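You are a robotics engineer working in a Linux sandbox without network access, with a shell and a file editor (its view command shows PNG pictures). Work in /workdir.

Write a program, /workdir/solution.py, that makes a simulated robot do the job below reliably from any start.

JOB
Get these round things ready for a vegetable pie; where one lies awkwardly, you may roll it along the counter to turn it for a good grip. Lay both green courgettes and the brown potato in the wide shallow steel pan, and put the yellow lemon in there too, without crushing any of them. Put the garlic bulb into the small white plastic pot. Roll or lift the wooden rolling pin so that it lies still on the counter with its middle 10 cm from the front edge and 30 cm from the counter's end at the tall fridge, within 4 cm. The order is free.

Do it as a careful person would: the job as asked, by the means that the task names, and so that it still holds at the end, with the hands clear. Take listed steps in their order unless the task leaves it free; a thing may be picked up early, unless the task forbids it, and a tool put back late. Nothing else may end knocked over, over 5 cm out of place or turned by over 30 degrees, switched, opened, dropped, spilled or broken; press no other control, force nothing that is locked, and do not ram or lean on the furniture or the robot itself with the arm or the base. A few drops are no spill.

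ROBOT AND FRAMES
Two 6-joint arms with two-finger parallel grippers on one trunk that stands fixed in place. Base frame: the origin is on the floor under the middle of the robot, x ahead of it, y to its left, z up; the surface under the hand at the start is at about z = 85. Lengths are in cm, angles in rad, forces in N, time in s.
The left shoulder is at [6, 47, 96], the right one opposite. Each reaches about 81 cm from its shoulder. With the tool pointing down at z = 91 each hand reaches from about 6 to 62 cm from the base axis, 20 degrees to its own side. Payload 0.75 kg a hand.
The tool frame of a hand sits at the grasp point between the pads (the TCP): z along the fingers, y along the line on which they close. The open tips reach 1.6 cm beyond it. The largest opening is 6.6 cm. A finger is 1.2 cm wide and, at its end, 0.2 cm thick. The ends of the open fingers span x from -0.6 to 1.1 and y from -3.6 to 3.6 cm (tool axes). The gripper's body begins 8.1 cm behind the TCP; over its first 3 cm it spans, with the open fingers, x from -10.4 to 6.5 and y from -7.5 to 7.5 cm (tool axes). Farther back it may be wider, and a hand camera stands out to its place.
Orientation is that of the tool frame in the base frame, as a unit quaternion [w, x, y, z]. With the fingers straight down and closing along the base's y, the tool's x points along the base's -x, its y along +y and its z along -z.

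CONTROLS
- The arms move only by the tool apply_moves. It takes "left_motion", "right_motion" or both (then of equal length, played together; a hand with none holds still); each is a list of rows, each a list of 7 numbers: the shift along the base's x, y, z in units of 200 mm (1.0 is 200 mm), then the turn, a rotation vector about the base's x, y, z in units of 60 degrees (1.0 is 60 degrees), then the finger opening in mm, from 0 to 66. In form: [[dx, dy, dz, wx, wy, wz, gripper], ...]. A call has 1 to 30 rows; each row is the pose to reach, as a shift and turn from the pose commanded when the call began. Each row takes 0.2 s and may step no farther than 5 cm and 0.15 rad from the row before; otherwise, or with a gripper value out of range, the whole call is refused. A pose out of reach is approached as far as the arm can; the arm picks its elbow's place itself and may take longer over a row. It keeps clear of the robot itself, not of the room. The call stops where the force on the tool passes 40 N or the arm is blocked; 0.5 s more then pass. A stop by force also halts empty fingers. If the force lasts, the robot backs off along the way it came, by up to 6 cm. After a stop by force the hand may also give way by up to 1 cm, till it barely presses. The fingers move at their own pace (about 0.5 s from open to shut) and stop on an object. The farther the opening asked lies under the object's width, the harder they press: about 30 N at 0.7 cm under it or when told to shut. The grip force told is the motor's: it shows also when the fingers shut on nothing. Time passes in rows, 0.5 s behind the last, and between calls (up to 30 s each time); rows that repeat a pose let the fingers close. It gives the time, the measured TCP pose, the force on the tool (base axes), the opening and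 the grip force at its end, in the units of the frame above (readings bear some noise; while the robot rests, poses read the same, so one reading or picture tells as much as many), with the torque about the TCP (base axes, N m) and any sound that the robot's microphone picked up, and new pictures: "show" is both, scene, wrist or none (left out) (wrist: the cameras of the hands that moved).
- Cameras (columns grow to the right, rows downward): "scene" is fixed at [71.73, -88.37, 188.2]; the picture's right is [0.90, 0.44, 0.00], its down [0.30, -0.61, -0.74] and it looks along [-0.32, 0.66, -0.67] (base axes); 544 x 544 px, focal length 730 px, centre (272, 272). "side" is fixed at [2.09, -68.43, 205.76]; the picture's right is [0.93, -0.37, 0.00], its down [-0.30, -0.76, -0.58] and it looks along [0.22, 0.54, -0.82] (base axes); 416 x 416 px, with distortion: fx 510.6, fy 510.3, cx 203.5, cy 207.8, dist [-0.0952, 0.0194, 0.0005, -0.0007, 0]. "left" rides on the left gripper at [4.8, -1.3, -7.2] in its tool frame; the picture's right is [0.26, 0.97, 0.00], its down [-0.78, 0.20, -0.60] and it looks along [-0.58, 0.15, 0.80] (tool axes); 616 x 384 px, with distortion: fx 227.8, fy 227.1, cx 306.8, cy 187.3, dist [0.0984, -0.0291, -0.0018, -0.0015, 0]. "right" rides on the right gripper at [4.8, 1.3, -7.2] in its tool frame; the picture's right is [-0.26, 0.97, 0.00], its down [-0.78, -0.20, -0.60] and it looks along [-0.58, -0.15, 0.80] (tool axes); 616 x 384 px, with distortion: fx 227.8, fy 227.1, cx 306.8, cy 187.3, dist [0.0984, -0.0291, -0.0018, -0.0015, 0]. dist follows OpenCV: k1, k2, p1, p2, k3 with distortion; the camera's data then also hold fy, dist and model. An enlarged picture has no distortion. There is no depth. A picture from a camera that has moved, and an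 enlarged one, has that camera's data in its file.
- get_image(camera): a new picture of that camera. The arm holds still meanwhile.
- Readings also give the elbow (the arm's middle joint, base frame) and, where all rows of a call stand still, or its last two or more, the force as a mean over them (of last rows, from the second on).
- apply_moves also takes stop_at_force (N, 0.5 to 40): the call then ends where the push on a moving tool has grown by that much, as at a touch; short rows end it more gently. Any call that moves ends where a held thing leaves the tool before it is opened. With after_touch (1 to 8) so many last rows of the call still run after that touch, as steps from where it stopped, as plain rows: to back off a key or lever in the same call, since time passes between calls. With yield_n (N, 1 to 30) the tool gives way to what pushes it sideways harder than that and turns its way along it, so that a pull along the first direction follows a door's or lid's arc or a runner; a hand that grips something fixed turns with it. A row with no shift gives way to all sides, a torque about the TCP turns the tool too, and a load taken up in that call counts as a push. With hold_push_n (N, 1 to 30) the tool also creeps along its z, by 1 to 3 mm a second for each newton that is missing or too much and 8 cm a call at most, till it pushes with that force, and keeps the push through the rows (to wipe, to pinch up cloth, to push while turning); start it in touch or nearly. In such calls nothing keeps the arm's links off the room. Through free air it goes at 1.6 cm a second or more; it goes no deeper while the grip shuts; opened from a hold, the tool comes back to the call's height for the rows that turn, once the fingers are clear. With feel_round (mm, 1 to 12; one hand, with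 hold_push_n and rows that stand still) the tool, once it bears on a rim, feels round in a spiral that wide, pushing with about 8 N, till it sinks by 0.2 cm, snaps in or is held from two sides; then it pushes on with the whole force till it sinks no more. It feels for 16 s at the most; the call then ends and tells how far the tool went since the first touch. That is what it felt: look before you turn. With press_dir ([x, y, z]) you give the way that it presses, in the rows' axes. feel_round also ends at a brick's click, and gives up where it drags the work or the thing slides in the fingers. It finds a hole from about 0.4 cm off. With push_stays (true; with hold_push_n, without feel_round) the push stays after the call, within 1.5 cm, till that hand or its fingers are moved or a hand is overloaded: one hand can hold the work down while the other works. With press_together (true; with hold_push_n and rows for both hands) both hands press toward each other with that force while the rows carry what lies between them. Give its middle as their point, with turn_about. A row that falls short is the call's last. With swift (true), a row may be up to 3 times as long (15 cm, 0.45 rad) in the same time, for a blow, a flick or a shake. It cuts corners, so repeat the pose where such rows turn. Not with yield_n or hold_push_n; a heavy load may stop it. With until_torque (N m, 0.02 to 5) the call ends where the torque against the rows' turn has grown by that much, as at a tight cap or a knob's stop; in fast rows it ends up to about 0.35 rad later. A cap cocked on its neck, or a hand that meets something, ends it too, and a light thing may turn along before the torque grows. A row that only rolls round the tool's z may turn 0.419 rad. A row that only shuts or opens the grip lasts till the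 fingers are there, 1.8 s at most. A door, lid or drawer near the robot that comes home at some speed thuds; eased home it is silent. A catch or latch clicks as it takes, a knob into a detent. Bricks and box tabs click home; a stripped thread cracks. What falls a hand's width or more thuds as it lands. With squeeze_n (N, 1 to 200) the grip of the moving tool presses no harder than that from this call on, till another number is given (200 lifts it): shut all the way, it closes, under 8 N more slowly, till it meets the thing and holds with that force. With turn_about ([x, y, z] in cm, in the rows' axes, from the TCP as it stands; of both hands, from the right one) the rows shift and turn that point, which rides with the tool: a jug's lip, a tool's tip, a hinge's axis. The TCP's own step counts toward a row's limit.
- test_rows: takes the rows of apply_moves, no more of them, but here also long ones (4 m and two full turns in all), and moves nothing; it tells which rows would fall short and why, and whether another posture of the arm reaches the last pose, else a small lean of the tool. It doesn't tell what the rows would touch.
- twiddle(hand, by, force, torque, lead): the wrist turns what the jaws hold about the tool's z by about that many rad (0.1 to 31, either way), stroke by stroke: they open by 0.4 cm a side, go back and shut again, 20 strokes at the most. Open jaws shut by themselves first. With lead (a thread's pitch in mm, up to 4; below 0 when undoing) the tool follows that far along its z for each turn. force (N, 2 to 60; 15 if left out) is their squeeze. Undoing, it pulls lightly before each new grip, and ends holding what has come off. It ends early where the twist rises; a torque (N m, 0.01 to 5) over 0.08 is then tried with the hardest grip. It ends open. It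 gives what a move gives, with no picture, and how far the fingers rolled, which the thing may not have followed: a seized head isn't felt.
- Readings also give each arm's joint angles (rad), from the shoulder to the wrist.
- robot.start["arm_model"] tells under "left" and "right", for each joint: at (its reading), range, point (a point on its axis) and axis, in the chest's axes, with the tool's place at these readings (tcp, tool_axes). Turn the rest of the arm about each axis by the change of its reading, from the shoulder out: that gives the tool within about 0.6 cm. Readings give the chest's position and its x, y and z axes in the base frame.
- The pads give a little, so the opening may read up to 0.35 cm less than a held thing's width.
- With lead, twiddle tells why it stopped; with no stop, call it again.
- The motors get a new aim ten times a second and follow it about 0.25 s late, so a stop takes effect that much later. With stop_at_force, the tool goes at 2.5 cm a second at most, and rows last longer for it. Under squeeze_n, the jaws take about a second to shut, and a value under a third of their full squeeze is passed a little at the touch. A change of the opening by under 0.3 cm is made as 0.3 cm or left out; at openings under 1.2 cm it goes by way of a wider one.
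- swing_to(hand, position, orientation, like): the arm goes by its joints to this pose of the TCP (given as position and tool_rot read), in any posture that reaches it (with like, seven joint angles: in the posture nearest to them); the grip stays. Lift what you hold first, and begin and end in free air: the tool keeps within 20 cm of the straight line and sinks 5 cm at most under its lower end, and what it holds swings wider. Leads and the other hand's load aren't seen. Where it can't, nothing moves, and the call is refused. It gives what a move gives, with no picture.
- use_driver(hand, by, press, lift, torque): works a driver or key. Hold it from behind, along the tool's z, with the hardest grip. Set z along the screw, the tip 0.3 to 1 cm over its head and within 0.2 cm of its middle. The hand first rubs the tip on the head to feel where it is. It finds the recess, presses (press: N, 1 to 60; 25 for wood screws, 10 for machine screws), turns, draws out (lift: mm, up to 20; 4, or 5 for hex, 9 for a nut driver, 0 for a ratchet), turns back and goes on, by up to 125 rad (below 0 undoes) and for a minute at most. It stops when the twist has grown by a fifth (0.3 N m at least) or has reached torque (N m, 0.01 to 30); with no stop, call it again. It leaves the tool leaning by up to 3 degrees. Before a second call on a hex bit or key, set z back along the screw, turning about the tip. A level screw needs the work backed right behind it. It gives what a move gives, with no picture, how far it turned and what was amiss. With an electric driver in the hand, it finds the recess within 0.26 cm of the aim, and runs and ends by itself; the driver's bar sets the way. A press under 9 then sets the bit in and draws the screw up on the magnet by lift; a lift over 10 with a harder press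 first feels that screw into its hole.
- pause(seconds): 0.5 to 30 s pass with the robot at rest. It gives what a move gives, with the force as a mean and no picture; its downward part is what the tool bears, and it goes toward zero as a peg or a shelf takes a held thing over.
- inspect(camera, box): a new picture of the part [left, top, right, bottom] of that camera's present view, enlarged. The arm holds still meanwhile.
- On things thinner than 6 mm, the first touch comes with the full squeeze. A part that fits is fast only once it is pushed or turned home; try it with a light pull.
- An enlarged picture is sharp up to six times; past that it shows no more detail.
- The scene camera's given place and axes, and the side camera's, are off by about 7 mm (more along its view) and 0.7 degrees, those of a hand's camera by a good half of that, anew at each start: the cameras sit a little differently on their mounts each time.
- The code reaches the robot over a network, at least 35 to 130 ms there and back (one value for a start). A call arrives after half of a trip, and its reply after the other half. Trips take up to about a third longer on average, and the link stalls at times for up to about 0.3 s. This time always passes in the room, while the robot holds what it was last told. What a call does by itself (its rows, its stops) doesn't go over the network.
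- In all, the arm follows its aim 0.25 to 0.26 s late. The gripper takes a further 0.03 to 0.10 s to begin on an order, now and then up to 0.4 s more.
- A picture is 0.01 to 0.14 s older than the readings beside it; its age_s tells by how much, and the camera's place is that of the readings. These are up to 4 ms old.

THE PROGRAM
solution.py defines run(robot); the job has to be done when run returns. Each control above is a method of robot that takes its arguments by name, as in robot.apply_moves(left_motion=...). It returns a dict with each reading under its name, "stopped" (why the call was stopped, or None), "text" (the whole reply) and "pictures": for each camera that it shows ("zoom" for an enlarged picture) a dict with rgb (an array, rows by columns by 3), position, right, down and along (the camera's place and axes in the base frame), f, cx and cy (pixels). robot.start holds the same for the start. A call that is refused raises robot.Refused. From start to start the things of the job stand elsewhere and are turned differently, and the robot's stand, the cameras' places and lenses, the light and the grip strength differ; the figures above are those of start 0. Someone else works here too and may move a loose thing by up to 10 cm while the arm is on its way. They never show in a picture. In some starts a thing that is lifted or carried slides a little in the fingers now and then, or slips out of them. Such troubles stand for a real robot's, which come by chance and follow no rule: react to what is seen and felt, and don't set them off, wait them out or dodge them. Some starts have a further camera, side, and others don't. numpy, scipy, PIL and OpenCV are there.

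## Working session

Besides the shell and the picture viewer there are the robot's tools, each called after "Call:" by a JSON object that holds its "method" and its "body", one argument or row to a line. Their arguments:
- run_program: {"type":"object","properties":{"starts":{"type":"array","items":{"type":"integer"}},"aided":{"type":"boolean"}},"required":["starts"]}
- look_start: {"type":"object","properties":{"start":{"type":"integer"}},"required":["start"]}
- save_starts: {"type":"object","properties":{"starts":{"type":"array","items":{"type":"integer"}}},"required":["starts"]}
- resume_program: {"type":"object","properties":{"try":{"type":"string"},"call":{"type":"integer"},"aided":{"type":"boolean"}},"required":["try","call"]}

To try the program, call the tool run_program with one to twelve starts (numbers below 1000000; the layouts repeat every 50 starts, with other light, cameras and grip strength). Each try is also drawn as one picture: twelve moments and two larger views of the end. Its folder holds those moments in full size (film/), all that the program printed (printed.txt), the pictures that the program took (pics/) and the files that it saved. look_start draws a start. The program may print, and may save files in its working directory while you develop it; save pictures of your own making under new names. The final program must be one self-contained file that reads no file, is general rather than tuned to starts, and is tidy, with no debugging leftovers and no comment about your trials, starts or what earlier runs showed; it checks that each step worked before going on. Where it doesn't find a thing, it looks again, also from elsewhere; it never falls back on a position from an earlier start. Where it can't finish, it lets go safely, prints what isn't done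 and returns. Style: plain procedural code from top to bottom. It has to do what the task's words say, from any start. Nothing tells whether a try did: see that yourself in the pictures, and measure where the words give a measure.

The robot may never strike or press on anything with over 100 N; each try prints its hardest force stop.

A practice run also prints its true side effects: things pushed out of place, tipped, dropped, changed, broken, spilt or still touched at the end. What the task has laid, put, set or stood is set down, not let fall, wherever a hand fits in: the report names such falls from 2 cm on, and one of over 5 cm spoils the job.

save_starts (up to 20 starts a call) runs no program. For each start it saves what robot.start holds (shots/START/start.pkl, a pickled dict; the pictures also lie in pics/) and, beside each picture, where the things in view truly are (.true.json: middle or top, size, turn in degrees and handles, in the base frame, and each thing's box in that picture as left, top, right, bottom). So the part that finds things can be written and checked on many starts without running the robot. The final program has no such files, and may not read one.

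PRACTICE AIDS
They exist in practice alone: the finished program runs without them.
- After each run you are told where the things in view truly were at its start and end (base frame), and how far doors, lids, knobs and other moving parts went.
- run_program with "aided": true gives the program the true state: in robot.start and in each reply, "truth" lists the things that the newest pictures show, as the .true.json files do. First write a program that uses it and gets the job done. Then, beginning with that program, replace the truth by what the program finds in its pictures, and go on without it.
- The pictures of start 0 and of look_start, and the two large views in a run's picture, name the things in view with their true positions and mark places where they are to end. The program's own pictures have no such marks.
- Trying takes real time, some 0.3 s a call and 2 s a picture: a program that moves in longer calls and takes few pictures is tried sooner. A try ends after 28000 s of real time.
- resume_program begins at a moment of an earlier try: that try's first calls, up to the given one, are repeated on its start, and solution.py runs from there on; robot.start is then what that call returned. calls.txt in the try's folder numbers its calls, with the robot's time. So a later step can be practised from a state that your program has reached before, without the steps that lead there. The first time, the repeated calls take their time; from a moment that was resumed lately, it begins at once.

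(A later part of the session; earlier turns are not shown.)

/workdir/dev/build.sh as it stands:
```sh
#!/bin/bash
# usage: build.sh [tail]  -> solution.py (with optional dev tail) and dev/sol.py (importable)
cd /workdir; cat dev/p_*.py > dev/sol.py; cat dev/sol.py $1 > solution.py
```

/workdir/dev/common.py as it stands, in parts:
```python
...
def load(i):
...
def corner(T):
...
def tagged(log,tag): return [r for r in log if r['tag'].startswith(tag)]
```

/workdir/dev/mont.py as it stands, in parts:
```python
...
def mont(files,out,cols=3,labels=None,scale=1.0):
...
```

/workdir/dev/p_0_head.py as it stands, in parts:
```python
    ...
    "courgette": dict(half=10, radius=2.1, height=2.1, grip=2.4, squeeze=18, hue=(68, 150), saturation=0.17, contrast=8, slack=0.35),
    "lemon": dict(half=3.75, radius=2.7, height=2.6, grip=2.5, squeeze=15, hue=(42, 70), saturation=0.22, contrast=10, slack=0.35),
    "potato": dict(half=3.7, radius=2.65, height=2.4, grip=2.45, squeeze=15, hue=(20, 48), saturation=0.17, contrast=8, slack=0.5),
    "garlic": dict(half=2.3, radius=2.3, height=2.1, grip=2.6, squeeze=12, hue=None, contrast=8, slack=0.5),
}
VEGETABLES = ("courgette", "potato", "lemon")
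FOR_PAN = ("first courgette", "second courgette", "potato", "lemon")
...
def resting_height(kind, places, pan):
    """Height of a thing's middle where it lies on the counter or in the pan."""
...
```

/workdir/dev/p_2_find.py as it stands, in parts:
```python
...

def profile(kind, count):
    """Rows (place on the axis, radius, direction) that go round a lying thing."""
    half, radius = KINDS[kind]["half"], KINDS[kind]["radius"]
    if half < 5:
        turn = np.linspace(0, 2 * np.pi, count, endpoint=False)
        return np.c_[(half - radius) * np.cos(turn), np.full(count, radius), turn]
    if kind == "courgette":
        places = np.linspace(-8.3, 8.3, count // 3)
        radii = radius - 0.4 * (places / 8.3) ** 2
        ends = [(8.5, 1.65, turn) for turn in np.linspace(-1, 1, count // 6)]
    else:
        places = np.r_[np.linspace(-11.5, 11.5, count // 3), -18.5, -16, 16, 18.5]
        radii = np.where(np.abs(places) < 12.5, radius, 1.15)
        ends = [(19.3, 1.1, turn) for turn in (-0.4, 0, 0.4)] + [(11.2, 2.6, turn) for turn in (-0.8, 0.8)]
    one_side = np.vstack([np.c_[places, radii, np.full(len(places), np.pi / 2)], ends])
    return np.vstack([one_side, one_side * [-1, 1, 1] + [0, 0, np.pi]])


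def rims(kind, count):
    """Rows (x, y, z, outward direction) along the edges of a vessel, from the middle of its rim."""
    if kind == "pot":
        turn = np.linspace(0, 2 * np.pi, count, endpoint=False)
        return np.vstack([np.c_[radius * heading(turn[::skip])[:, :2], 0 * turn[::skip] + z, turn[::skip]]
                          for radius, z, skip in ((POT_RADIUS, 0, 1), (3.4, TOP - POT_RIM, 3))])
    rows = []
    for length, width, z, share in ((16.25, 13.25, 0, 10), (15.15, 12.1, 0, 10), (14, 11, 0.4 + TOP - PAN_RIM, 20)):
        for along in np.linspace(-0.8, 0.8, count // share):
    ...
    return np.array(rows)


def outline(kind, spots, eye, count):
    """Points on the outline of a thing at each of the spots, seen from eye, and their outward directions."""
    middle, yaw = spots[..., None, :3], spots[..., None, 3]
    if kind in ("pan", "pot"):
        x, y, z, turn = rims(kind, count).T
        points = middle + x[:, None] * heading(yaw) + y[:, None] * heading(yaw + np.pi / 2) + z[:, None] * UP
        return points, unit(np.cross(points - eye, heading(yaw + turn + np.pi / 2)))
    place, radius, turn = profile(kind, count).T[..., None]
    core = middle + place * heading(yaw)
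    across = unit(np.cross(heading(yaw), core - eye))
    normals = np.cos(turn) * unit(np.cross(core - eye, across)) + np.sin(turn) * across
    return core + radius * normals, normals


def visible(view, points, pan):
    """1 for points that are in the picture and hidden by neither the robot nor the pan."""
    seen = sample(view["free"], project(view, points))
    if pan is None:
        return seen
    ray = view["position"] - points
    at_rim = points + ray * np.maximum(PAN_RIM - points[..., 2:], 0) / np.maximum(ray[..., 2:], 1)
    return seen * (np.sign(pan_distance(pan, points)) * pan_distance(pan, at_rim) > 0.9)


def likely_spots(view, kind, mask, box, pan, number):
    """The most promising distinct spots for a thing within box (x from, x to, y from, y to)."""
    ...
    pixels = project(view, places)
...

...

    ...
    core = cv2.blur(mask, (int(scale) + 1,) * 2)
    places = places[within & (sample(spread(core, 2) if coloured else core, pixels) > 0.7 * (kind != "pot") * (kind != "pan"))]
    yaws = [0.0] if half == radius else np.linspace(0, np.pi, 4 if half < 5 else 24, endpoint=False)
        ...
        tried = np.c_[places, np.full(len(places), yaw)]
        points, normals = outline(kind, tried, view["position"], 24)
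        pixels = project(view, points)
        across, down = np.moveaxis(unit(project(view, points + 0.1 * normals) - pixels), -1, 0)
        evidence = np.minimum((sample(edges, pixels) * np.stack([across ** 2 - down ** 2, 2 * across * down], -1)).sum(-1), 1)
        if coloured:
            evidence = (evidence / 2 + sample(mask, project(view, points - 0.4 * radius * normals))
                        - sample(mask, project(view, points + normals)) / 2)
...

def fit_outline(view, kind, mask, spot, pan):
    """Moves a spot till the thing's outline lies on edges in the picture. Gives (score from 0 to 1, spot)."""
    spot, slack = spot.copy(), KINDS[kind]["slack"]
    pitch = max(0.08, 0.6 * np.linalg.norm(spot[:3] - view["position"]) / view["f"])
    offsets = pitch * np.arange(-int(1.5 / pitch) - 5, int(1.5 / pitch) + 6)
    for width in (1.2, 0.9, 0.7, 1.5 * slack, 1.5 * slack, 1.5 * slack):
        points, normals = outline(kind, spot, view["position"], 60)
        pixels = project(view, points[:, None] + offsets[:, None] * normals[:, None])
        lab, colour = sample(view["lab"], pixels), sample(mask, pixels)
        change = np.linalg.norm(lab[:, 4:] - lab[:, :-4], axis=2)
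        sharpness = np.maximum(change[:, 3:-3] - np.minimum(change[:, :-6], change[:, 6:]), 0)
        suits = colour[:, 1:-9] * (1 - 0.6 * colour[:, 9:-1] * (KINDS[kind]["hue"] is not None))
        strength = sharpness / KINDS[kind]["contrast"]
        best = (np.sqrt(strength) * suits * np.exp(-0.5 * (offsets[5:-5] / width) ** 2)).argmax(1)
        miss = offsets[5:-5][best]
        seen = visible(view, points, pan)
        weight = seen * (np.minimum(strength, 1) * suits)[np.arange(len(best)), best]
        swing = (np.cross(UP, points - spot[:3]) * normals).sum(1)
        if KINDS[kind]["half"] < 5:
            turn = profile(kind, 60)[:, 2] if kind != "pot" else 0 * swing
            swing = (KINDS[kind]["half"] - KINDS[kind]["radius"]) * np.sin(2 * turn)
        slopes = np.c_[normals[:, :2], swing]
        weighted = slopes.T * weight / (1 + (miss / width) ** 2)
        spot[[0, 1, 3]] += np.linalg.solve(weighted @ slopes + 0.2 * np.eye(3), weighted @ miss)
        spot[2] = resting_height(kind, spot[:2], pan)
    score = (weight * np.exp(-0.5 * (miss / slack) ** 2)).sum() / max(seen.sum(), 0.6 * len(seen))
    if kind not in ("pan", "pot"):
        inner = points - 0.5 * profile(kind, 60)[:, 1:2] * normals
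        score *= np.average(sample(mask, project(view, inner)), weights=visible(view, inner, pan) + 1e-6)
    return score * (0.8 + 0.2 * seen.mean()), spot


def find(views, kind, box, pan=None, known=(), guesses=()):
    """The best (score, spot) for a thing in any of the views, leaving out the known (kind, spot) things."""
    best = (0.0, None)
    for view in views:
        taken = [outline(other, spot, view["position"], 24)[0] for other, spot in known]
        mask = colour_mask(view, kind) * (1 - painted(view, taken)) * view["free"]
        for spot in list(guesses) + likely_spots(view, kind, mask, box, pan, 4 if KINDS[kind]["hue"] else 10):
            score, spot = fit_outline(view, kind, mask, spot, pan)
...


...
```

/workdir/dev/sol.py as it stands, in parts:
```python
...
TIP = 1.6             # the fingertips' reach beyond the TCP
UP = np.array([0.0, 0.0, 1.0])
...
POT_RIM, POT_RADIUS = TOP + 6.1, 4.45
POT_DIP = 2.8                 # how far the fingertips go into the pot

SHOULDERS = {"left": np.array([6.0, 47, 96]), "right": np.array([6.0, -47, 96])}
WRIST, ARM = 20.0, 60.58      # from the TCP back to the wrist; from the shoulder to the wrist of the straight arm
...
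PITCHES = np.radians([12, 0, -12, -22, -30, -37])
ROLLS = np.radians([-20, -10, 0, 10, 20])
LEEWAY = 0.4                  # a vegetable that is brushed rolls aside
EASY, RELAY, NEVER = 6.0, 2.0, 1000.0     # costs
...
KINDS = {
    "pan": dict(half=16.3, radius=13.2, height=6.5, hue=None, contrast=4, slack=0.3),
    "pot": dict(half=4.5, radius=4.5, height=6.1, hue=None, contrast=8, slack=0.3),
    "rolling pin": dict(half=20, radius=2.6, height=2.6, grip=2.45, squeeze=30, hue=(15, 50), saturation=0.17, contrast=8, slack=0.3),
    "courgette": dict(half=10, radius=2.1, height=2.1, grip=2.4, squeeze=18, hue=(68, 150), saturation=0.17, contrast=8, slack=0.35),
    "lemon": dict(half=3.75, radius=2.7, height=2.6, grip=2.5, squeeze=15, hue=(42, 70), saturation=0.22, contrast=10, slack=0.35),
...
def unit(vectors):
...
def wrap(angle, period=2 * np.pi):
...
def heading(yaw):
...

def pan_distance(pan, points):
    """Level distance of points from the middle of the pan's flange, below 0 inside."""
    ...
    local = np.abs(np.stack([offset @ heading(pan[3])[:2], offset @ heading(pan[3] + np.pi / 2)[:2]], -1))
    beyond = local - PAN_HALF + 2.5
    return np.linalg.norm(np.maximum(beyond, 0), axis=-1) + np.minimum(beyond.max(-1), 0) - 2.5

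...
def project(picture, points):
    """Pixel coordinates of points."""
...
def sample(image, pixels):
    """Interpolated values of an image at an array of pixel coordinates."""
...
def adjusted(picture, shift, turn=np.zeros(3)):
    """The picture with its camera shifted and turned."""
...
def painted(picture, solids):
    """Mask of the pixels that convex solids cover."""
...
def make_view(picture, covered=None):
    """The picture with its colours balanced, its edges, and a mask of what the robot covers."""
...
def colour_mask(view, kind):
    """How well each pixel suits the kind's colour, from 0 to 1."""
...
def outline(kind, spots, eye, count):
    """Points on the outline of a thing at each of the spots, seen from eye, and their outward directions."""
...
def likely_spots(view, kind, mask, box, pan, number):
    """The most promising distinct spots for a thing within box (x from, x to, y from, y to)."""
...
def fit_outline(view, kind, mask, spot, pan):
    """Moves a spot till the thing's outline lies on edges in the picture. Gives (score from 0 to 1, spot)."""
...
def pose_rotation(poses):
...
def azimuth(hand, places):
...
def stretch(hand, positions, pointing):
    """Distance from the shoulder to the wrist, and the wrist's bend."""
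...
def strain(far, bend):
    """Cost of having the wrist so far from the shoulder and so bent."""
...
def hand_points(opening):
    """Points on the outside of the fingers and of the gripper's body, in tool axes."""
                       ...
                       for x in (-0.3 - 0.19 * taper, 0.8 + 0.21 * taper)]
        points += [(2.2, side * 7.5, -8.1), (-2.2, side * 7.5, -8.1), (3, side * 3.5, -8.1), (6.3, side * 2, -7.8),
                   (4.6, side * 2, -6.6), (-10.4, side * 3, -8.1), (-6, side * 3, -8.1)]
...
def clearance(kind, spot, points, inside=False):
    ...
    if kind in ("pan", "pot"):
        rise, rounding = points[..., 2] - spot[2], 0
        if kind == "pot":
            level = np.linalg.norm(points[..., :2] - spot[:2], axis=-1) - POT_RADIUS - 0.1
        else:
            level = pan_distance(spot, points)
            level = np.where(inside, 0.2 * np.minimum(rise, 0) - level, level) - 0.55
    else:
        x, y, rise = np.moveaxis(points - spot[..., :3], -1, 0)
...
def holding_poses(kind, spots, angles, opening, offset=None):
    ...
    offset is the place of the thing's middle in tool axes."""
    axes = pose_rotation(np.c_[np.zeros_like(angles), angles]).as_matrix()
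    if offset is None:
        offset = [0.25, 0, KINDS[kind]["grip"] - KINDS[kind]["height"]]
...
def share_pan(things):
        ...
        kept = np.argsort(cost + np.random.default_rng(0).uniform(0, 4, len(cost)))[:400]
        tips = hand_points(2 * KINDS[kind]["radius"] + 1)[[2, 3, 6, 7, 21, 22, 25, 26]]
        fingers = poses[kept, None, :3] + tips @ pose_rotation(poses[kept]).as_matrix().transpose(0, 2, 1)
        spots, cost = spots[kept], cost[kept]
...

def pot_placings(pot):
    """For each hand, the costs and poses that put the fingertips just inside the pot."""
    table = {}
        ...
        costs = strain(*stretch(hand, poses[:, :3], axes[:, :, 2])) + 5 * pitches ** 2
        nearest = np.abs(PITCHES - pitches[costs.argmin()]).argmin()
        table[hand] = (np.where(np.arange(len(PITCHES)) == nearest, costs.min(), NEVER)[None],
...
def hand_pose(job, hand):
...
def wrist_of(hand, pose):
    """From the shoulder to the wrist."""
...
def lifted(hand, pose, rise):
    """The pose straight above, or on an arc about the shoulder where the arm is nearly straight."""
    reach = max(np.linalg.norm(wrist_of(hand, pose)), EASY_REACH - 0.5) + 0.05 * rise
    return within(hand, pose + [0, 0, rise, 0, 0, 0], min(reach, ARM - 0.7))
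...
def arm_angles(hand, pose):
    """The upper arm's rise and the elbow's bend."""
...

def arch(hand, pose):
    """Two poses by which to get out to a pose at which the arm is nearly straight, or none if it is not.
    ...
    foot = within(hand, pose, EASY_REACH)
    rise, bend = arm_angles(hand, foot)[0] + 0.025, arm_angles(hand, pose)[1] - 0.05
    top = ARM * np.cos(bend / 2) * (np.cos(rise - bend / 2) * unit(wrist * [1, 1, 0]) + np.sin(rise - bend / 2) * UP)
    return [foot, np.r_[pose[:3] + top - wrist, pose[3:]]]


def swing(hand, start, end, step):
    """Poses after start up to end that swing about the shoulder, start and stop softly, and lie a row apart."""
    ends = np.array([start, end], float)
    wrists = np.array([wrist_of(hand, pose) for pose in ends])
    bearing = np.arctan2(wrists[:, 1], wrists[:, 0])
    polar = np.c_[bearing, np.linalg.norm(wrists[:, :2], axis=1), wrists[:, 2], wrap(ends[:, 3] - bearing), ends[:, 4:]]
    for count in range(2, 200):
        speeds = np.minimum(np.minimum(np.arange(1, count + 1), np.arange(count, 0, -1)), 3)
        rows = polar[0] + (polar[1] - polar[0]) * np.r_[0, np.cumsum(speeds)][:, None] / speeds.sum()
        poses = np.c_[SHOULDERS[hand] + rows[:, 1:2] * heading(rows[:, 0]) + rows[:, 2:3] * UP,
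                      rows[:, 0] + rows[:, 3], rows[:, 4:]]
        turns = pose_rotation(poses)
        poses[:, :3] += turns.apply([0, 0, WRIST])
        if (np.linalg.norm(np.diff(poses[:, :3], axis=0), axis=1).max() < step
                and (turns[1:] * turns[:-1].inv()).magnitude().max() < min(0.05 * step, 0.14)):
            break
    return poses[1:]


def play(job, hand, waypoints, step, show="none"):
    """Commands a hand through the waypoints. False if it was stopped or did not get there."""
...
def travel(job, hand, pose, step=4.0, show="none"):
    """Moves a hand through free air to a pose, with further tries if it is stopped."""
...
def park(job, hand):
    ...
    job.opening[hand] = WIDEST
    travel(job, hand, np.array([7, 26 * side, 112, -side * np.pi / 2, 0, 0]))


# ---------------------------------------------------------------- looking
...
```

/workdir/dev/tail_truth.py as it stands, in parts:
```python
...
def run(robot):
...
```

```bash
cd /workdir; rm dev/t_moved.py
python3 - <<'E'
p='dev/p_0_head.py'; s=open(p).read()
s=s.replace('''POT_DIP = 2.8                 # how far the fingertips go into the pot
''','').replace('''LEEWAY = 0.4 ''','''TOUCH = 12.0                  # an upward force that friction alone does not read as
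LEEWAY = 0.4 ''')
s=s.replace('''def pan_distance(pan, points):''','''def pan_distance(pan, points, rounding=2.5):''').replace('PAN_HALF + 2.5','PAN_HALF + rounding').replace('np.minimum(beyond.max(-1), 0) - 2.5','np.minimum(beyond.max(-1), 0) - rounding')
open(p,'w').write(s)

p='dev/p_3_plan.py'; s=open(p).read()
s=s.replace('''            level = pan_distance(spot, points)
            level = np.where(inside, 0.2 * np.minimum(rise, 0) - level, level) - 0.55
''','''            level = np.where(inside, 0.2 * np.minimum(rise, 0) - pan_distance(spot, points),
                             pan_distance(spot, points, 0) - 0.3) - 0.55
''')
s=s.replace('''        rise, rounding = points[..., 2] - spot[2], 0
''','''        rise, rounding = points[..., 2] - spot[2] - 0.3, 0
''')
s=s.replace('''        points += [(2.2, side * 7.5, -8.1),''','''        points += [(2.6, side * (opening / 2 + 2.4), -3.9), (2.2, side * 7.5, -8.1),''')
s=s.replace('''        tips = hand_points(2 * KINDS[kind]["radius"] + 1)[[2, 3, 6, 7, 21, 22, 25, 26]]
''','''        tips = hand_points(2 * KINDS[kind]["radius"] + 1).reshape(2, -1, 3)[:, [2, 3, 6, 7]].reshape(-1, 3)
''')
s=s.replace('''def pot_placings(pot):
''','''def pose_in_pot(pot, angles, opening):
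    """Poses with the fingertips as deep in the pot as leaves them room to let go."""
    dip = np.clip(6.9 - opening, 1.4, 2.6)
    tips = pose_rotation(np.r_["-1", np.zeros_like(angles), angles]).apply([0.25, 0, TIP - dip])
    return np.r_["-1", pot[:3] - tips, angles]


def pot_placings(pot):
''')
old=s[s.index('        axes = pose_rotation(np.c_[np.zeros_like(angles), angles]).as_matrix()\n        poses = np.c_[pot[:3]'):s.index('        nearest = np.abs(PITCHES')]
s=s.replace(old,'''        poses = pose_in_pot(pot, angles, 2 * KINDS["garlic"]["radius"])
        costs = strain(*stretch(hand, poses[:, :3], pose_rotation(poses).apply(UP))) + 5 * pitches ** 2
''')
open(p,'w').write(s)

p='dev/p_4_move.py'; s=open(p).read()
s=s.replace("+ 0.05 * rise","+ 0.08 * rise")
old=s[s.index('def swing('):s.index('def play(')]
new='''def swing(hand, start, end, step):
    """Poses a row apart, after start up to end, that turn each joint one way only and start and stop softly."""
    joints = []
    for pose in (start, end):
        bearing = azimuth(hand, wrist_of(hand, pose) + SHOULDERS[hand])
        joints.append(np.r_[bearing, arm_angles(hand, pose), wrap(pose[3] - bearing), pose[4:]])
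    for count in range(2, 200):
        speeds = np.minimum(np.minimum(np.arange(1, count + 1), np.arange(count, 0, -1)), 3)
        rows = joints[0] + (joints[1] - joints[0]) * np.r_[0, np.cumsum(speeds)][:, None] / speeds.sum()
        poses = np.c_[SHOULDERS[hand] + wrist_at(*rows.T[:3]), rows[:, 0] + rows[:, 3], rows[:, 4:]]
        turns = pose_rotation(poses)
        poses[:, :3] += turns.apply([0, 0, WRIST])
        if (np.linalg.norm(np.diff(poses[:, :3], axis=0), axis=1).max() < step
                and (turns[1:] * turns[:-1].inv()).magnitude().max() < min(0.05 * step, 0.14)):
            break
    return poses[1:]


'''
s=s.replace(old,new)
s=s.replace('''def arch(hand, pose):''','''def wrist_at(bearing, rise, bend):
    """From the shoulder to the wrist, at these angles of the arm."""
    slope = np.asarray(rise - bend / 2)[..., None]
    return ARM * np.cos(bend / 2)[..., None] * (np.cos(slope) * heading(bearing) + np.sin(slope) * UP)


def arch(hand, pose):''')
s=s.replace('''    rise, bend = arm_angles(hand, foot)[0] + 0.025, arm_angles(hand, pose)[1] - 0.05
    top = ARM * np.cos(bend / 2) * (np.cos(rise - bend / 2) * unit(wrist * [1, 1, 0]) + np.sin(rise - bend / 2) * UP)
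''','''    top = wrist_at(np.arctan2(wrist[1], wrist[0]), arm_angles(hand, foot)[0] + 0.025, arm_angles(hand, pose)[1] - 0.05)
''')
s=s.replace('''    travel(job, hand, np.array([7, 26 * side, 112, -side * np.pi / 2, 0, 0]))
''','''    travel(job, hand, np.array([7, 26 * side, 112, -side * np.pi / 2, 0, 0]))
    job.aim[hand] = hand_pose(job, hand)
''')
open(p,'w').write(s)
E
dev/build.sh dev/tail_truth.py; python3 - <<'E'
import sys; sys.path.insert(0,'/workdir/dev')
from common import *
import sol as S
np.set_printoptions(precision=2,suppress=True,linewidth=200)
a=np.array([29.3,-12.8,87.8,-1.57,.17,-.38]); b=S.lifted('left',a,12)
for p in S.swing('left',a,b,1.5)[::2]: print(p[:3],np.round(S.arm_angles('left',p),3))
print(b, S.arch('left',b))
a=np.array([30,38,96,0,0,0.]); b=np.array([62,15,98,-.5,0,-.5])
print(S.swing('left',a,b,4)[::2,:3].T)
print(S.pose_in_pot(np.array([55,40,91.1,0]),np.array([.1,0,-.3]),4.7), S.pot_placings(np.array([55,40,91.1,0]))['left'][0])
E
```

```text
[ 29.28 -12.76  88.25] [0.53 0.68]
[ 29.18 -12.5   90.49] [0.56 0.67]
[ 29.02 -12.07  93.18] [0.59 0.64]
[ 28.81 -11.52  95.85] [0.63 0.62]
[ 28.55 -10.84  98.49] [0.67 0.6 ]
[ 28.4  -10.45  99.8 ] [0.69 0.59]
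[ 28.4  -10.45  99.8   -1.57   0.17  -0.38] [array([27.82, -8.94, 99.8 , -1.57,  0.17, -0.38]), array([ 27.27,  -7.52, 107.1 ,  -1.57,   0.17,  -0.38])]
[[ 31.16  36.88  43.38  49.31  54.49  58.76  61.54]
 [ 37.53  34.98  31.49  27.61  23.48  19.23  15.7 ]
 [ 96.4   98.08  99.41 100.01  99.93  99.23  98.24]]
[55.41 40.04 90.6   0.1   0.   -0.3 ] [[1000.    0. 1000. 1000. 1000. 1000.]]
```

```bash
cd /workdir; cat > dev/data.py <<'E'
import sys,time,os; sys.path.insert(0,'/workdir/dev')
from common import *
import sol as S
from types import SimpleNamespace as NS
np.set_printoptions(precision=2,suppress=True,linewidth=200)
N={'wide steel pan':'pan','deli pot':'pot','unpeeled potato':'potato'}
def spots(T):
    "kind -> list of true spots"
    o={}
    for t in T:
        k=N.get(t['name'],t['name'])
        if k in S.KINDS: o.setdefault(k,[]).append(np.r_[t['centre'][:2],t['centre'][2] if k not in('pan','pot') else 85+S.KINDS[k]['height'],np.radians(t['yaw'])])
    return o
def miss(kind,spot,O):
    "error (dx,dy,dyaw deg) to the nearest true spot"
    if spot is None or kind not in O: return np.full(3,99.)
    t=min(O[kind],key=lambda t:np.hypot(*(spot[:2]-t[:2]))); return np.r_[spot[:2]-t[:2],0 if kind in('pot','garlic') else np.degrees(S.wrap(spot[3]-t[3],np.pi))]
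def dec(p): return p if p['rgb'].ndim==3 else dict(p,rgb=cv2.imdecode(p['rgb'],1))
def raw(run): return pickle.load(open(f'/workdir/runs/{run}/log.pkl','rb'))
R10=[f'010_start{i}' for i in(53,54,55,57,60,61,63,66,67,68)]
R03=[f'003_start{i}' for i in range(1,11)]
def surveys(run,which=(0,)):
    "yields (label, adjusted pictures, true spots, corner)"
    L=raw(run)
    if run[:3]=='003':
        cal=pickle.load(open('/workdir/dev/cal.pkl','rb'))[int(run[9:])]; T=tagged(L,'scene')[0]['truth']
        if 0 in which: yield run[9:],[S.adjusted(dec(list(tagged(L,t)[0]['pictures'].values())[0]),*cal[0]) for t in('scene','zl','zm','zr')],spots(T),corner(T)
        return
    sv=[i for i,r in enumerate(L) if r.get('look')=='survey']; c=corner(L[0]['truth'])
    for w in which:
        i=sv[w]; yield f'{run[9:]}/{w}',[S.adjusted(dec(list(r['pictures'].values())[0]),*L[0]['cal'][0]) for r in L[i:i+4]],spots(L[i]['truth']),c
def crop(v,kind,spot,size=120,margin=1.9):
    u=S.project(v,spot[:3]); w=max(S.KINDS[kind]['half']*(margin if S.KINDS[kind]['half']<5 else 1.3),5)*v['f']/np.linalg.norm(spot[:3]-v['position']); k=size/2/w
    im=cv2.warpAffine(v['rgb'][...,::-1],np.array([[k,0,size/2-k*(u[0]-.5)],[0,k,size/2-k*(u[1]-.5)]]),(size,size),flags=cv2.INTER_CUBIC)
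    for q in S.project(v,S.outline(kind,spot,v['position'],30)[0]): cv2.circle(im,tuple(np.clip(np.round((q-u)*k+size/2),-999,999).astype(int)),1,(255,255,0),-1)
    return im
def pmap(f,X):
    import multiprocessing as mp
    cv2.setNumThreads(1)
    with mp.Pool(2) as p: return p.map(f,X,1)
E
cat > dev/t_scene.py <<'E'
from data import *
kinds=sys.argv[1].split(','); which=eval(sys.argv[2]) if len(sys.argv)>2 else (0,)
def one(run):
    out=[]
    for lab,P,O,c in surveys(run,which):
        V=[S.make_view(p) for p in P]; pan=O['pan'][0]; box=(c[0],c[0]+58,-60,c[1])
        for kind in kinds:
            R=[]; t0=time.time()
            known=[(k,s) for k in {'potato':['rolling pin'],'garlic':['pot']}.get(kind,[]) for s in O.get(k,[])]
            for v in V:
                m=S.colour_mask(v,kind)*(1-S.painted(v,[S.outline(k,s,v['position'],24)[0] for k,s in known]))*v['free']; pn=pan if kind!='pan' else None
                R+=[(*S.fit_outline(v,kind,m,sp,pn),v) for sp in S.likely_spots(v,kind,m,box,pn,4 if S.KINDS[kind]['hue'] else 10)]
            R.sort(key=lambda r:-r[0]); good=[r for r in R if np.hypot(*miss(kind,r[1],O)[:2])<2.5]; bad=[r for r in R if np.hypot(*miss(kind,r[1],O)[:2])>5]
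            if kind=='courgette' and good:
                g2=[r for r in good if np.hypot(*(r[1]-good[0][1])[:2])>4]; good=g2[:1]
            g=good[0] if good else None; b=bad[0] if bad else None
            out.append((kind,lab,g[0] if g else 0,miss(kind,g[1],O) if g else np.zeros(3),b[0] if b else 0,crop(g[2],kind,g[1]) if g else crop(V[0],kind,O[kind][0]),crop(b[2],kind,b[1]) if b else np.zeros((120,120,3),np.uint8),time.time()-t0))
    return out
R=sum(pmap(one,R10+R03),[]); ims=[];labs=[]
for kind in kinds:
    Q=[r for r in R if r[0]==kind]; E=np.array([r[3] for r in Q])
    print(kind,'true',np.percentile([r[2] for r in Q],[0,10,50,100]),'false',np.percentile([r[4] for r in Q],[50,90,100]),'wrong',[r[1] for r in Q if r[4]>=r[2]],'rms',np.sqrt((E**2).mean(0)),'max',np.abs(E).max(0),f'{np.mean([r[7] for r in Q]):.1f}s')
    Q.sort(key=lambda r:r[2]-r[4]); Q=Q[:12]
    ims+=[r[5] for r in Q]+[r[6] for r in Q]; labs+=[f'{r[1]} {r[2]:.2f}' for r in Q]+[f'x {r[4]:.2f}' for r in Q]
mont(ims,'/workdir/dev/a.jpg',12,labs)
E
export OMP_NUM_THREADS=1; time python3 dev/t_scene.py "pan,rolling pin,courgette,lemon,potato,pot,garlic" | head -30
```

```text
pan true [0.62 0.68 0.72 0.84] false [0.46 0.57 0.63] wrong [] rms [0.26 0.29 0.65] max [0.81 0.63 2.19] 3.3s
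rolling pin true [0.49 0.53 0.68 0.95] false [0.42 0.53 0.64] wrong ['63/0'] rms [0.18 0.54 0.39] max [0.33 1.82 0.84] 5.0s
courgette true [0.36 0.67 0.79 0.91] false [0.   0.4  0.52] wrong ['10'] rms [0.24 0.36 1.72] max [0.5  0.76 3.38] 2.0s
lemon true [0.72 0.74 0.84 0.95] false [0.   0.06 0.07] wrong [] rms [ 0.27  0.42 10.58] max [ 0.61  0.93 28.93] 0.5s
potato true [0.42 0.53 0.8  0.95] false [0.77 0.86 0.86] wrong ['66/0', '5', '6', '7', '10'] rms [ 0.39  0.57 15.1 ] max [ 0.64  1.29 36.74] 0.8s
pot true [0.74 0.76 0.79 0.84] false [0.52 0.58 0.63] wrong [] rms [0.24 0.69 0.  ] max [0.54 1.47 0.  ] 2.3s
garlic true [0.51 0.78 0.9  0.96] false [0.69 0.77 0.8 ] wrong ['55/0'] rms [0.48 0.78 0.  ] max [1.04 1.84 0.  ] 1.3s
real	2m39.203s
user	4m59.400s
sys	0m10.990s
```

View /workdir/dev/a.jpg

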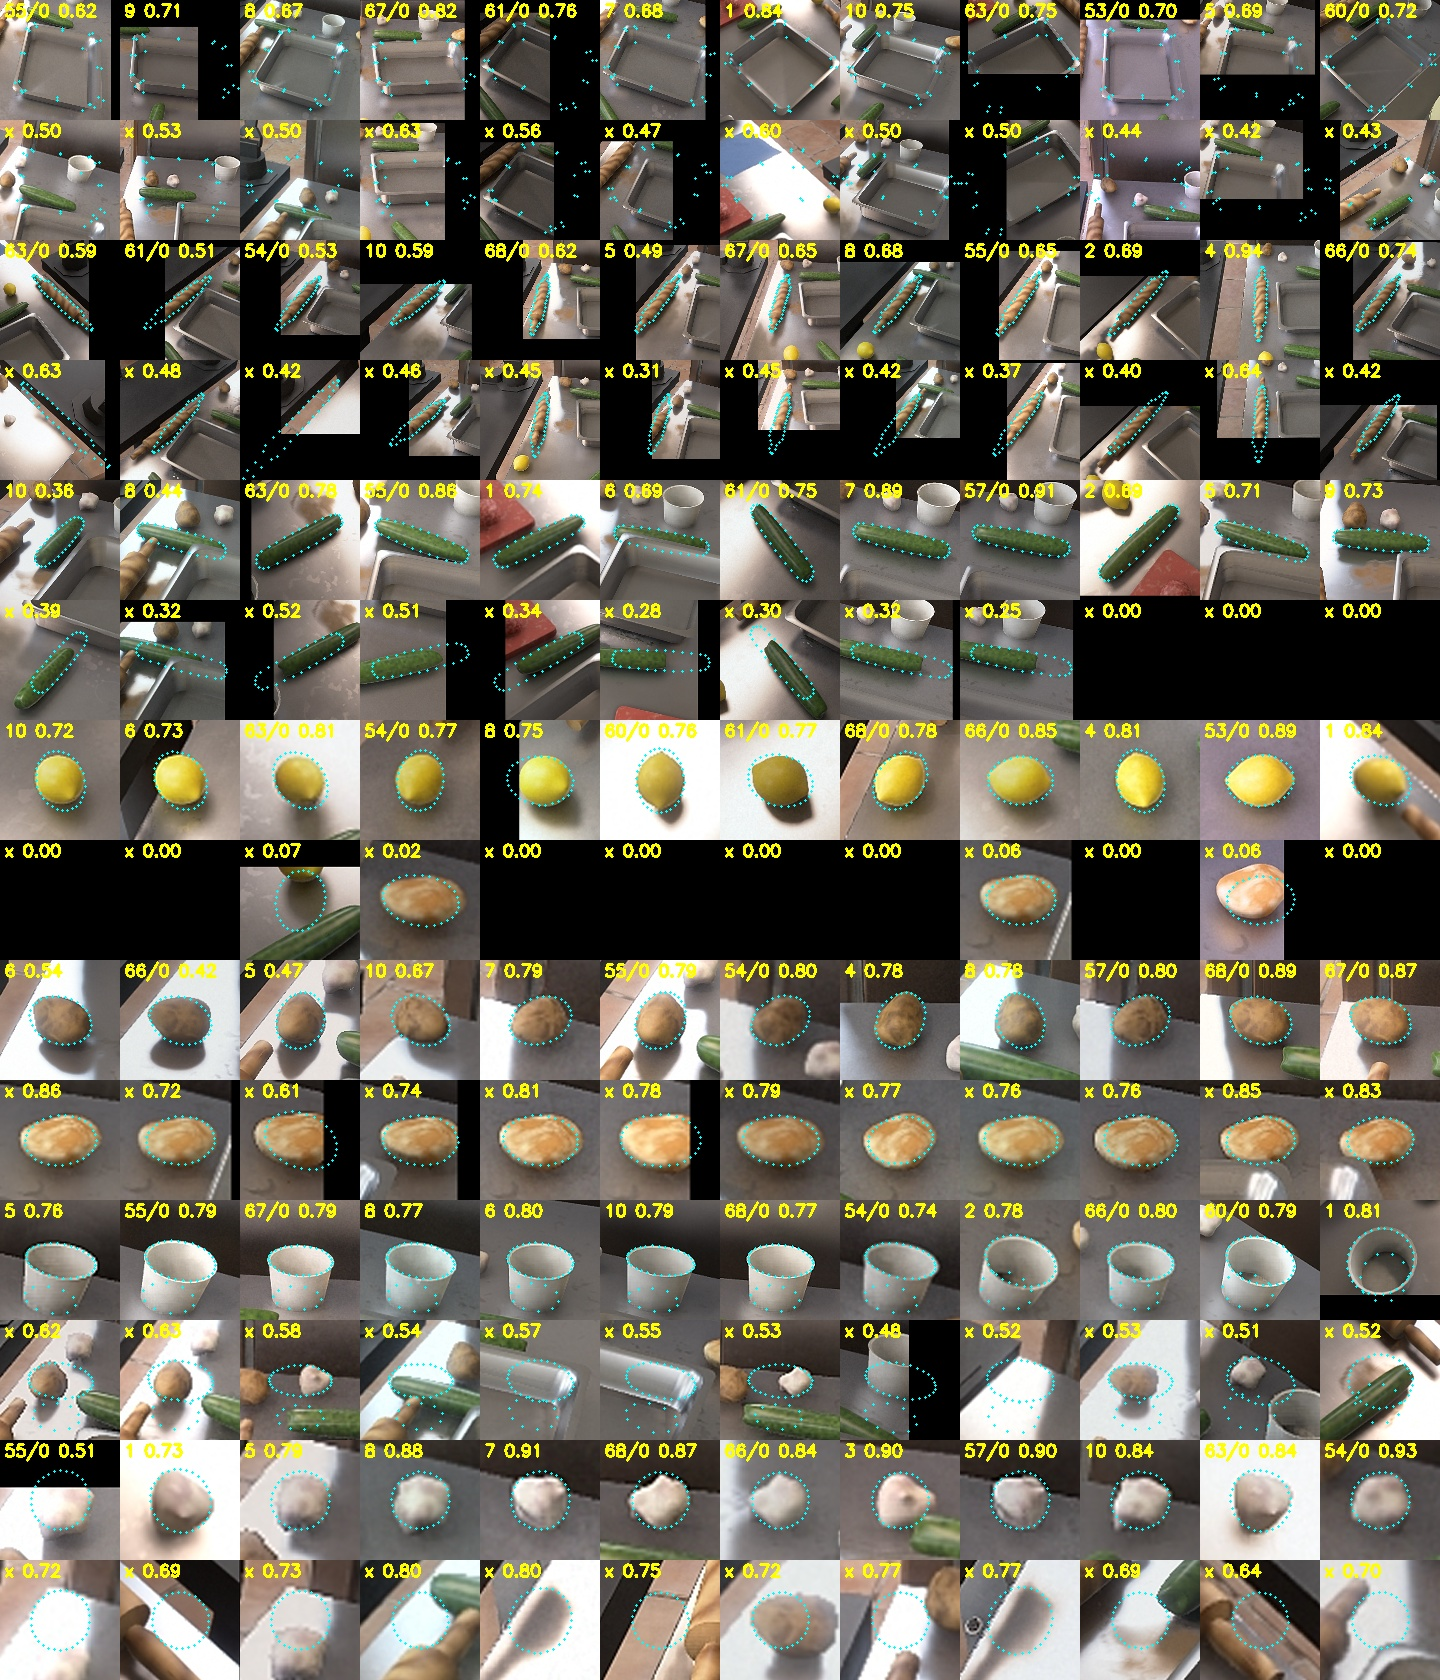

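```bash
cd /workdir; cp dev/p_2_find.py dev/old_find.txt; python3 - <<'E'
p='dev/p_2_find.py'; s=open(p).read()
old=s[s.index('def profile('):s.index('def rims(')]
new='''def profile(kind, count):
    """Rows (place on the axis, radius, direction) that go round a long thing."""
    radius = KINDS[kind]["radius"]
    if kind == "courgette":
        places = np.linspace(-8.3, 8.3, count // 3)
        radii = radius - 0.4 * (places / 8.3) ** 2
        ends = [(8.5, 1.65, turn) for turn in np.linspace(-1, 1, count // 6)]
    else:
        places = np.r_[np.linspace(-11.5, 11.5, count // 3), -18.5, -16, 16, 18.5]
        radii = np.where(np.abs(places) < 12.5, radius, 1.15)
        ends = [(19.3, 1.1, turn) for turn in (-0.4, 0, 0.4)] + [(11.2, 2.6, turn) for turn in (-0.8, 0.8)]
    one_side = np.vstack([np.c_[places, radii, np.full(len(places), np.pi / 2)], ends])
    return np.vstack([one_side, one_side * [-1, 1, 1] + [0, 0, np.pi]])


'''
s=s.replace(old,new)
old=s[s.index('def outline('):s.index('def visible(')]
new='''def outline(kind, spots, eye, count):
    """Points on the outline of a thing at each of the spots, seen from eye, their outward directions and radii."""
    middle, yaw = spots[..., None, :3], spots[..., None, 3]
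    if kind in VESSELS:
        x, y, z, turn = rims(kind, count).T
        points = middle + x[:, None] * heading(yaw) + y[:, None] * heading(yaw + np.pi / 2) + z[:, None] * UP
        return points, unit(np.cross(points - eye, heading(yaw + turn + np.pi / 2))), 1.0
    if kind in LONG:
        place, radius, turn = profile(kind, count).T[..., None]
        core = middle + place * heading(yaw)
        across = unit(np.cross(heading(yaw), core - eye))
        normals = np.cos(turn) * unit(np.cross(core - eye, across)) + np.sin(turn) * across
        return core + radius * normals, normals, radius
    size = np.array([KINDS[kind][name] for name in ("half", "radius", "height")])
    axes = np.concatenate([heading(yaw), heading(yaw + np.pi / 2), 0 * middle + UP], -2)
    toward = (eye - middle) @ axes.swapaxes(-1, -2) / size
    nearness = 1 / np.maximum((toward ** 2).sum(-1, keepdims=True), 1.1)
    turn, across = np.linspace(0, 2 * np.pi, count, endpoint=False)[:, None], unit(np.cross(toward, [1, 0.01, 0]))
    ball = nearness * toward + np.sqrt(1 - nearness) * (np.cos(turn) * across + np.sin(turn) * unit(np.cross(toward, across)))
    return middle + (ball * size) @ axes, unit((ball / size) @ axes), size[2]


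'''
s=s.replace(old,new)
s=s.replace('''def likely_spots(''','''def edge_frames(view, points, normals):
    """For outline points, how an edge along the outline would lie in the picture, in the form of view["lie"]."""
    across, down = np.moveaxis(unit(project(view, points + 0.1 * normals) - project(view, points)), -1, 0)
    return np.stack([across ** 2 - down ** 2, 2 * across * down], -1)


def likely_spots(''')
s=s.replace('''        points, normals = outline(kind, tried, view["position"], 24)
        pixels = project(view, points)
        across, down = np.moveaxis(unit(project(view, points + 0.1 * normals) - pixels), -1, 0)
        evidence = np.minimum((sample(edges, pixels) * np.stack([across ** 2 - down ** 2, 2 * across * down], -1)).sum(-1), 1)
''','''        points, normals, radii = outline(kind, tried, view["position"], 24)
        evidence = np.minimum((sample(edges, project(view, points)) * edge_frames(view, points, normals)).sum(-1), 1)
''').replace("points - 0.4 * radius * normals","points - 0.4 * radii * normals").replace('0.7 * (kind != "pot") * (kind != "pan")','0.7 * (kind not in VESSELS)')
old=s[s.index('def fit_outline('):s.index('def find(')]
new='''def fit_outline(view, kind, mask, spot, pan):
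    """Moves a spot till the thing's outline lies on edges in the picture. Gives (score from 0 to 1, spot)."""
    spot, slack, swell = spot.copy(), KINDS[kind]["slack"], 0.0
    pitch = max(0.08, 0.6 * np.linalg.norm(spot[:3] - view["position"]) / view["f"])
    offsets = pitch * np.arange(-int(1.5 / pitch) - 5, int(1.5 / pitch) + 6)
    for width in (1.2, 0.9, 0.7, 0.7, 1.5 * slack, 1.5 * slack, 1.5 * slack):
        points, normals, radii = outline(kind, spot, view["position"], 60)
        points = points + swell * normals
        pixels = project(view, points[:, None] + offsets[:, None] * normals[:, None])
        lab, colour = sample(view["lab"], pixels), sample(mask, pixels)
        change = np.linalg.norm(lab[:, 4:] - lab[:, :-4], axis=2)
        sharpness = np.maximum(change[:, 3:-3] - np.minimum(change[:, :-6], change[:, 6:]), 0)
        aligned = (sample(view["lie"], pixels[:, 5:-5]) * edge_frames(view, points, normals)[:, None]).sum(-1)
        suits = colour[:, 1:-9] * (1 - 0.6 * colour[:, 9:-1] * (KINDS[kind]["hue"] is not None))
        suits = (0.2 + 0.8 * suits) * np.clip(0.15 + 1.1 * aligned, 0, 1)
        strength = sharpness / KINDS[kind]["contrast"]
        best = (np.sqrt(strength) * suits * np.exp(-0.5 * (offsets[5:-5] / width) ** 2)).argmax(1)
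        miss = offsets[5:-5][best]
        seen = visible(view, points, pan)
        weight = seen * (np.minimum(strength, 1) * suits)[np.arange(len(best)), best]
        slopes = np.c_[normals[:, :2], (np.cross(UP, points - spot[:3]) * normals).sum(1), np.ones(len(points))]
        weighted = slopes.T * weight / (1 + (miss / width) ** 2)
        stiffness = np.diag([0.2, 0.2, 0.2, 1000 if kind in VESSELS else 3])
        step = np.linalg.solve(weighted @ slopes + stiffness, weighted @ miss - stiffness[3] * swell)
        spot[[0, 1, 3]] += step[:3]
        spot[2], swell = resting_height(kind, spot[:2], pan), swell + step[3]
    score = (weight * np.exp(-0.5 * (miss / slack) ** 2)).sum() / max(seen.sum(), 0.6 * len(seen))
    info = {}
    if kind not in VESSELS:
        inner = np.vstack([points - share * radii * normals for share in (0.3, 0.6, 0.9)])
        shown = visible(view, inner, pan) + 1e-6
        score *= np.average(sample(mask, project(view, inner)), weights=shown)
        lab = sample(view["lab"], project(view, inner))
        info = dict(lab=np.average(lab, 0, shown), sd=np.sqrt(np.cov(lab[:, 0], aweights=shown)), swell=swell, seen=seen.mean(), grey=view["grey"])
    fit_outline.info = info
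    return score * (0.8 + 0.2 * seen.mean()), spot


'''
s=s.replace(old,new)
open(p,'w').write(s)
p='dev/p_0_head.py'; s=open(p).read()
s=s.replace('half=3.75, radius=2.7, height=2.6','half=3.7, radius=2.7, height=2.6').replace('half=3.7, radius=2.65, height=2.4','half=3.7, radius=2.8, height=2.4')
s=s.replace('VEGETABLES = ','VESSELS, LONG = ("pan", "pot"), ("courgette", "rolling pin")\nVEGETABLES = ')
open(p,'w').write(s)
p='dev/t_scene.py'; s=open(p).read()
s=s.replace("V=[S.make_view(p) for p in P];","V=[S.make_view(p) for p in P[:int(os.environ.get('NV',1))]];").replace("(*S.fit_outline(v,kind,m,sp,pn),v)","(*S.fit_outline(v,kind,m,sp,pn),v,S.fit_outline.info)").replace("box=(c[0],","box=(c[0]+2,")
s=s.replace("time.time()-t0))","time.time()-t0,g and g[3],b and b[3]))")
s=s.replace("    Q.sort(key","""    for nm,k in(('true',8),('false',9)):
        I=[r[k] for r in Q if r[k] and (k==8 or r[4]>.3)]
        if I:
            hsv=np.array([cv2.cvtColor(cv2.cvtColor(np.float32([[i['lab']]]),cv2.COLOR_Lab2RGB),cv2.COLOR_RGB2HSV)[0,0] for i in I]); pc=lambda x:np.percentile(x,[0,20,50,80,100])
            print('   ',nm,'H',pc((hsv[:,0]+90)%360-90).round(),'S',pc(hsv[:,1]),'V/g',pc(hsv[:,2]/[i['grey'] for i in I]),'sd',pc([i['sd'] for i in I]).round(1),'swell',pc([i['swell'] for i in I]))
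    Q.sort(key""")
open(p,'w').write(s)
E
dev/build.sh dev/tail_truth.py; export OMP_NUM_THREADS=1; time python3 dev/t_scene.py "pan,rolling pin,courgette,lemon,potato,pot,garlic" 2>&1| head -30
```

```text
pan true [0.   0.33 0.65 0.84] false [0.33 0.48 0.52] wrong ['55/0', '61/0', '7'] rms [ 0.34  0.36 17.28] max [ 1.03  0.89 77.18] 1.4s
rolling pin true [0.48 0.51 0.65 0.95] false [0.32 0.45 0.47] wrong [] rms [0.19 0.36 0.6 ] max [0.4  0.82 1.87] 1.4s
    true H [29. 30. 31. 32. 32.] S [0.3  0.33 0.38 0.4  0.43] V/g [1.19 1.27 1.38 1.46 1.6 ] sd [12.  13.2 14.1 15.1 15.9] swell [-0.1   0.01  0.05  0.14  0.36]
    false H [30. 30. 31. 32. 32.] S [0.27 0.33 0.33 0.34 0.39] V/g [1.11 1.3  1.35 1.46 1.5 ] sd [12.8 14.  15.  16.3 17.1] swell [-0.08 -0.03  0.06  0.22  0.46]
courgette true [0.   0.55 0.73 0.85] false [0.   0.42 0.47] wrong ['10'] rms [0.25 0.27 2.21] max [0.53 0.71 4.15] 0.6s
    true H [ 84.  96. 100. 102. 120.] S [0.16 0.3  0.32 0.34 0.43] V/g [0.69 0.94 1.   1.12 1.21] sd [ 6.6  8.4 10.1 10.6 12.1] swell [-0.26 -0.12 -0.03  0.04  0.08]
    false H [ 93.  96.  98.  99. 100.] S [0.31 0.32 0.33 0.33 0.33] V/g [0.8  0.9  0.97 0.99 1.02] sd [7.1 7.4 7.7 8.4 9.1] swell [-0.04  0.12  0.24  0.28  0.31]
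lemon true [0.85 0.87 0.89 0.94] false [0.   0.05 0.12] wrong [] rms [0.25 0.42 8.57] max [ 0.51  0.88 18.34] 0.2s
    true H [49. 51. 53. 55. 57.] S [0.56 0.58 0.6  0.65 0.69] V/g [1.65 1.87 2.01 2.08 2.17] sd [ 8.1  8.9 10.4 10.9 12.4] swell [-0.25 -0.14 -0.08 -0.02  0.06]
potato true [0.   0.56 0.76 0.91] false [0.79 0.9  0.91] wrong ['53/0', '54/0', '66/0', '68/0', '2', '4', '5', '6', '7', '8', '10'] rms [ 0.53  0.55 19.09] max [ 1.44  1.15 58.49] 0.2s
    true H [30. 32. 33. 34. 36.] S [0.27 0.34 0.36 0.39 0.45] V/g [1.04 1.22 1.31 1.4  1.48] sd [ 4.8  6.9  8.6 10.6 13.8] swell [-0.44 -0.12 -0.06  0.06  0.42]
    false H [30. 35. 36. 37. 39.] S [0.27 0.4  0.41 0.42 0.43] V/g [1.64 1.7  1.77 1.83 1.94] sd [ 6.6  8.4  9.3  9.9 10.7] swell [0.06 0.18 0.26 0.35 0.44]
pot true [0.7  0.72 0.75 0.83] false [0.4  0.49 0.5 ] wrong [] rms [0.25 0.71 0.  ] max [0.53 1.51 0.  ] 1.1s
garlic true [0.   0.68 0.85 0.94] false [0.58 0.63 0.71] wrong ['55/0', '5'] rms [0.42 0.75 0.  ] max [0.86 1.9  0.  ] 0.5s
    true H [-46.  -5.  19.  31. 208.] S [0.01 0.02 0.04 0.06 0.11] V/g [1.56 1.7  1.8  1.88 1.94] sd [ 5.3  7.4  8.9 10.9 13. ] swell [-0.26 -0.15 -0.08 -0.05  0.02]
    false H [-88.  31. 205. 219. 257.] S [0.   0.01 0.04 0.09 0.18] V/g [1.24 2.09 2.21 2.36 2.55] sd [ 0.2  2.8  4.7  9.1 16.2] swell [-0.75 -0.16 -0.02  0.24  0.79]
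real	1m0.716s
user	1m43.305s
sys	0m9.599s
```

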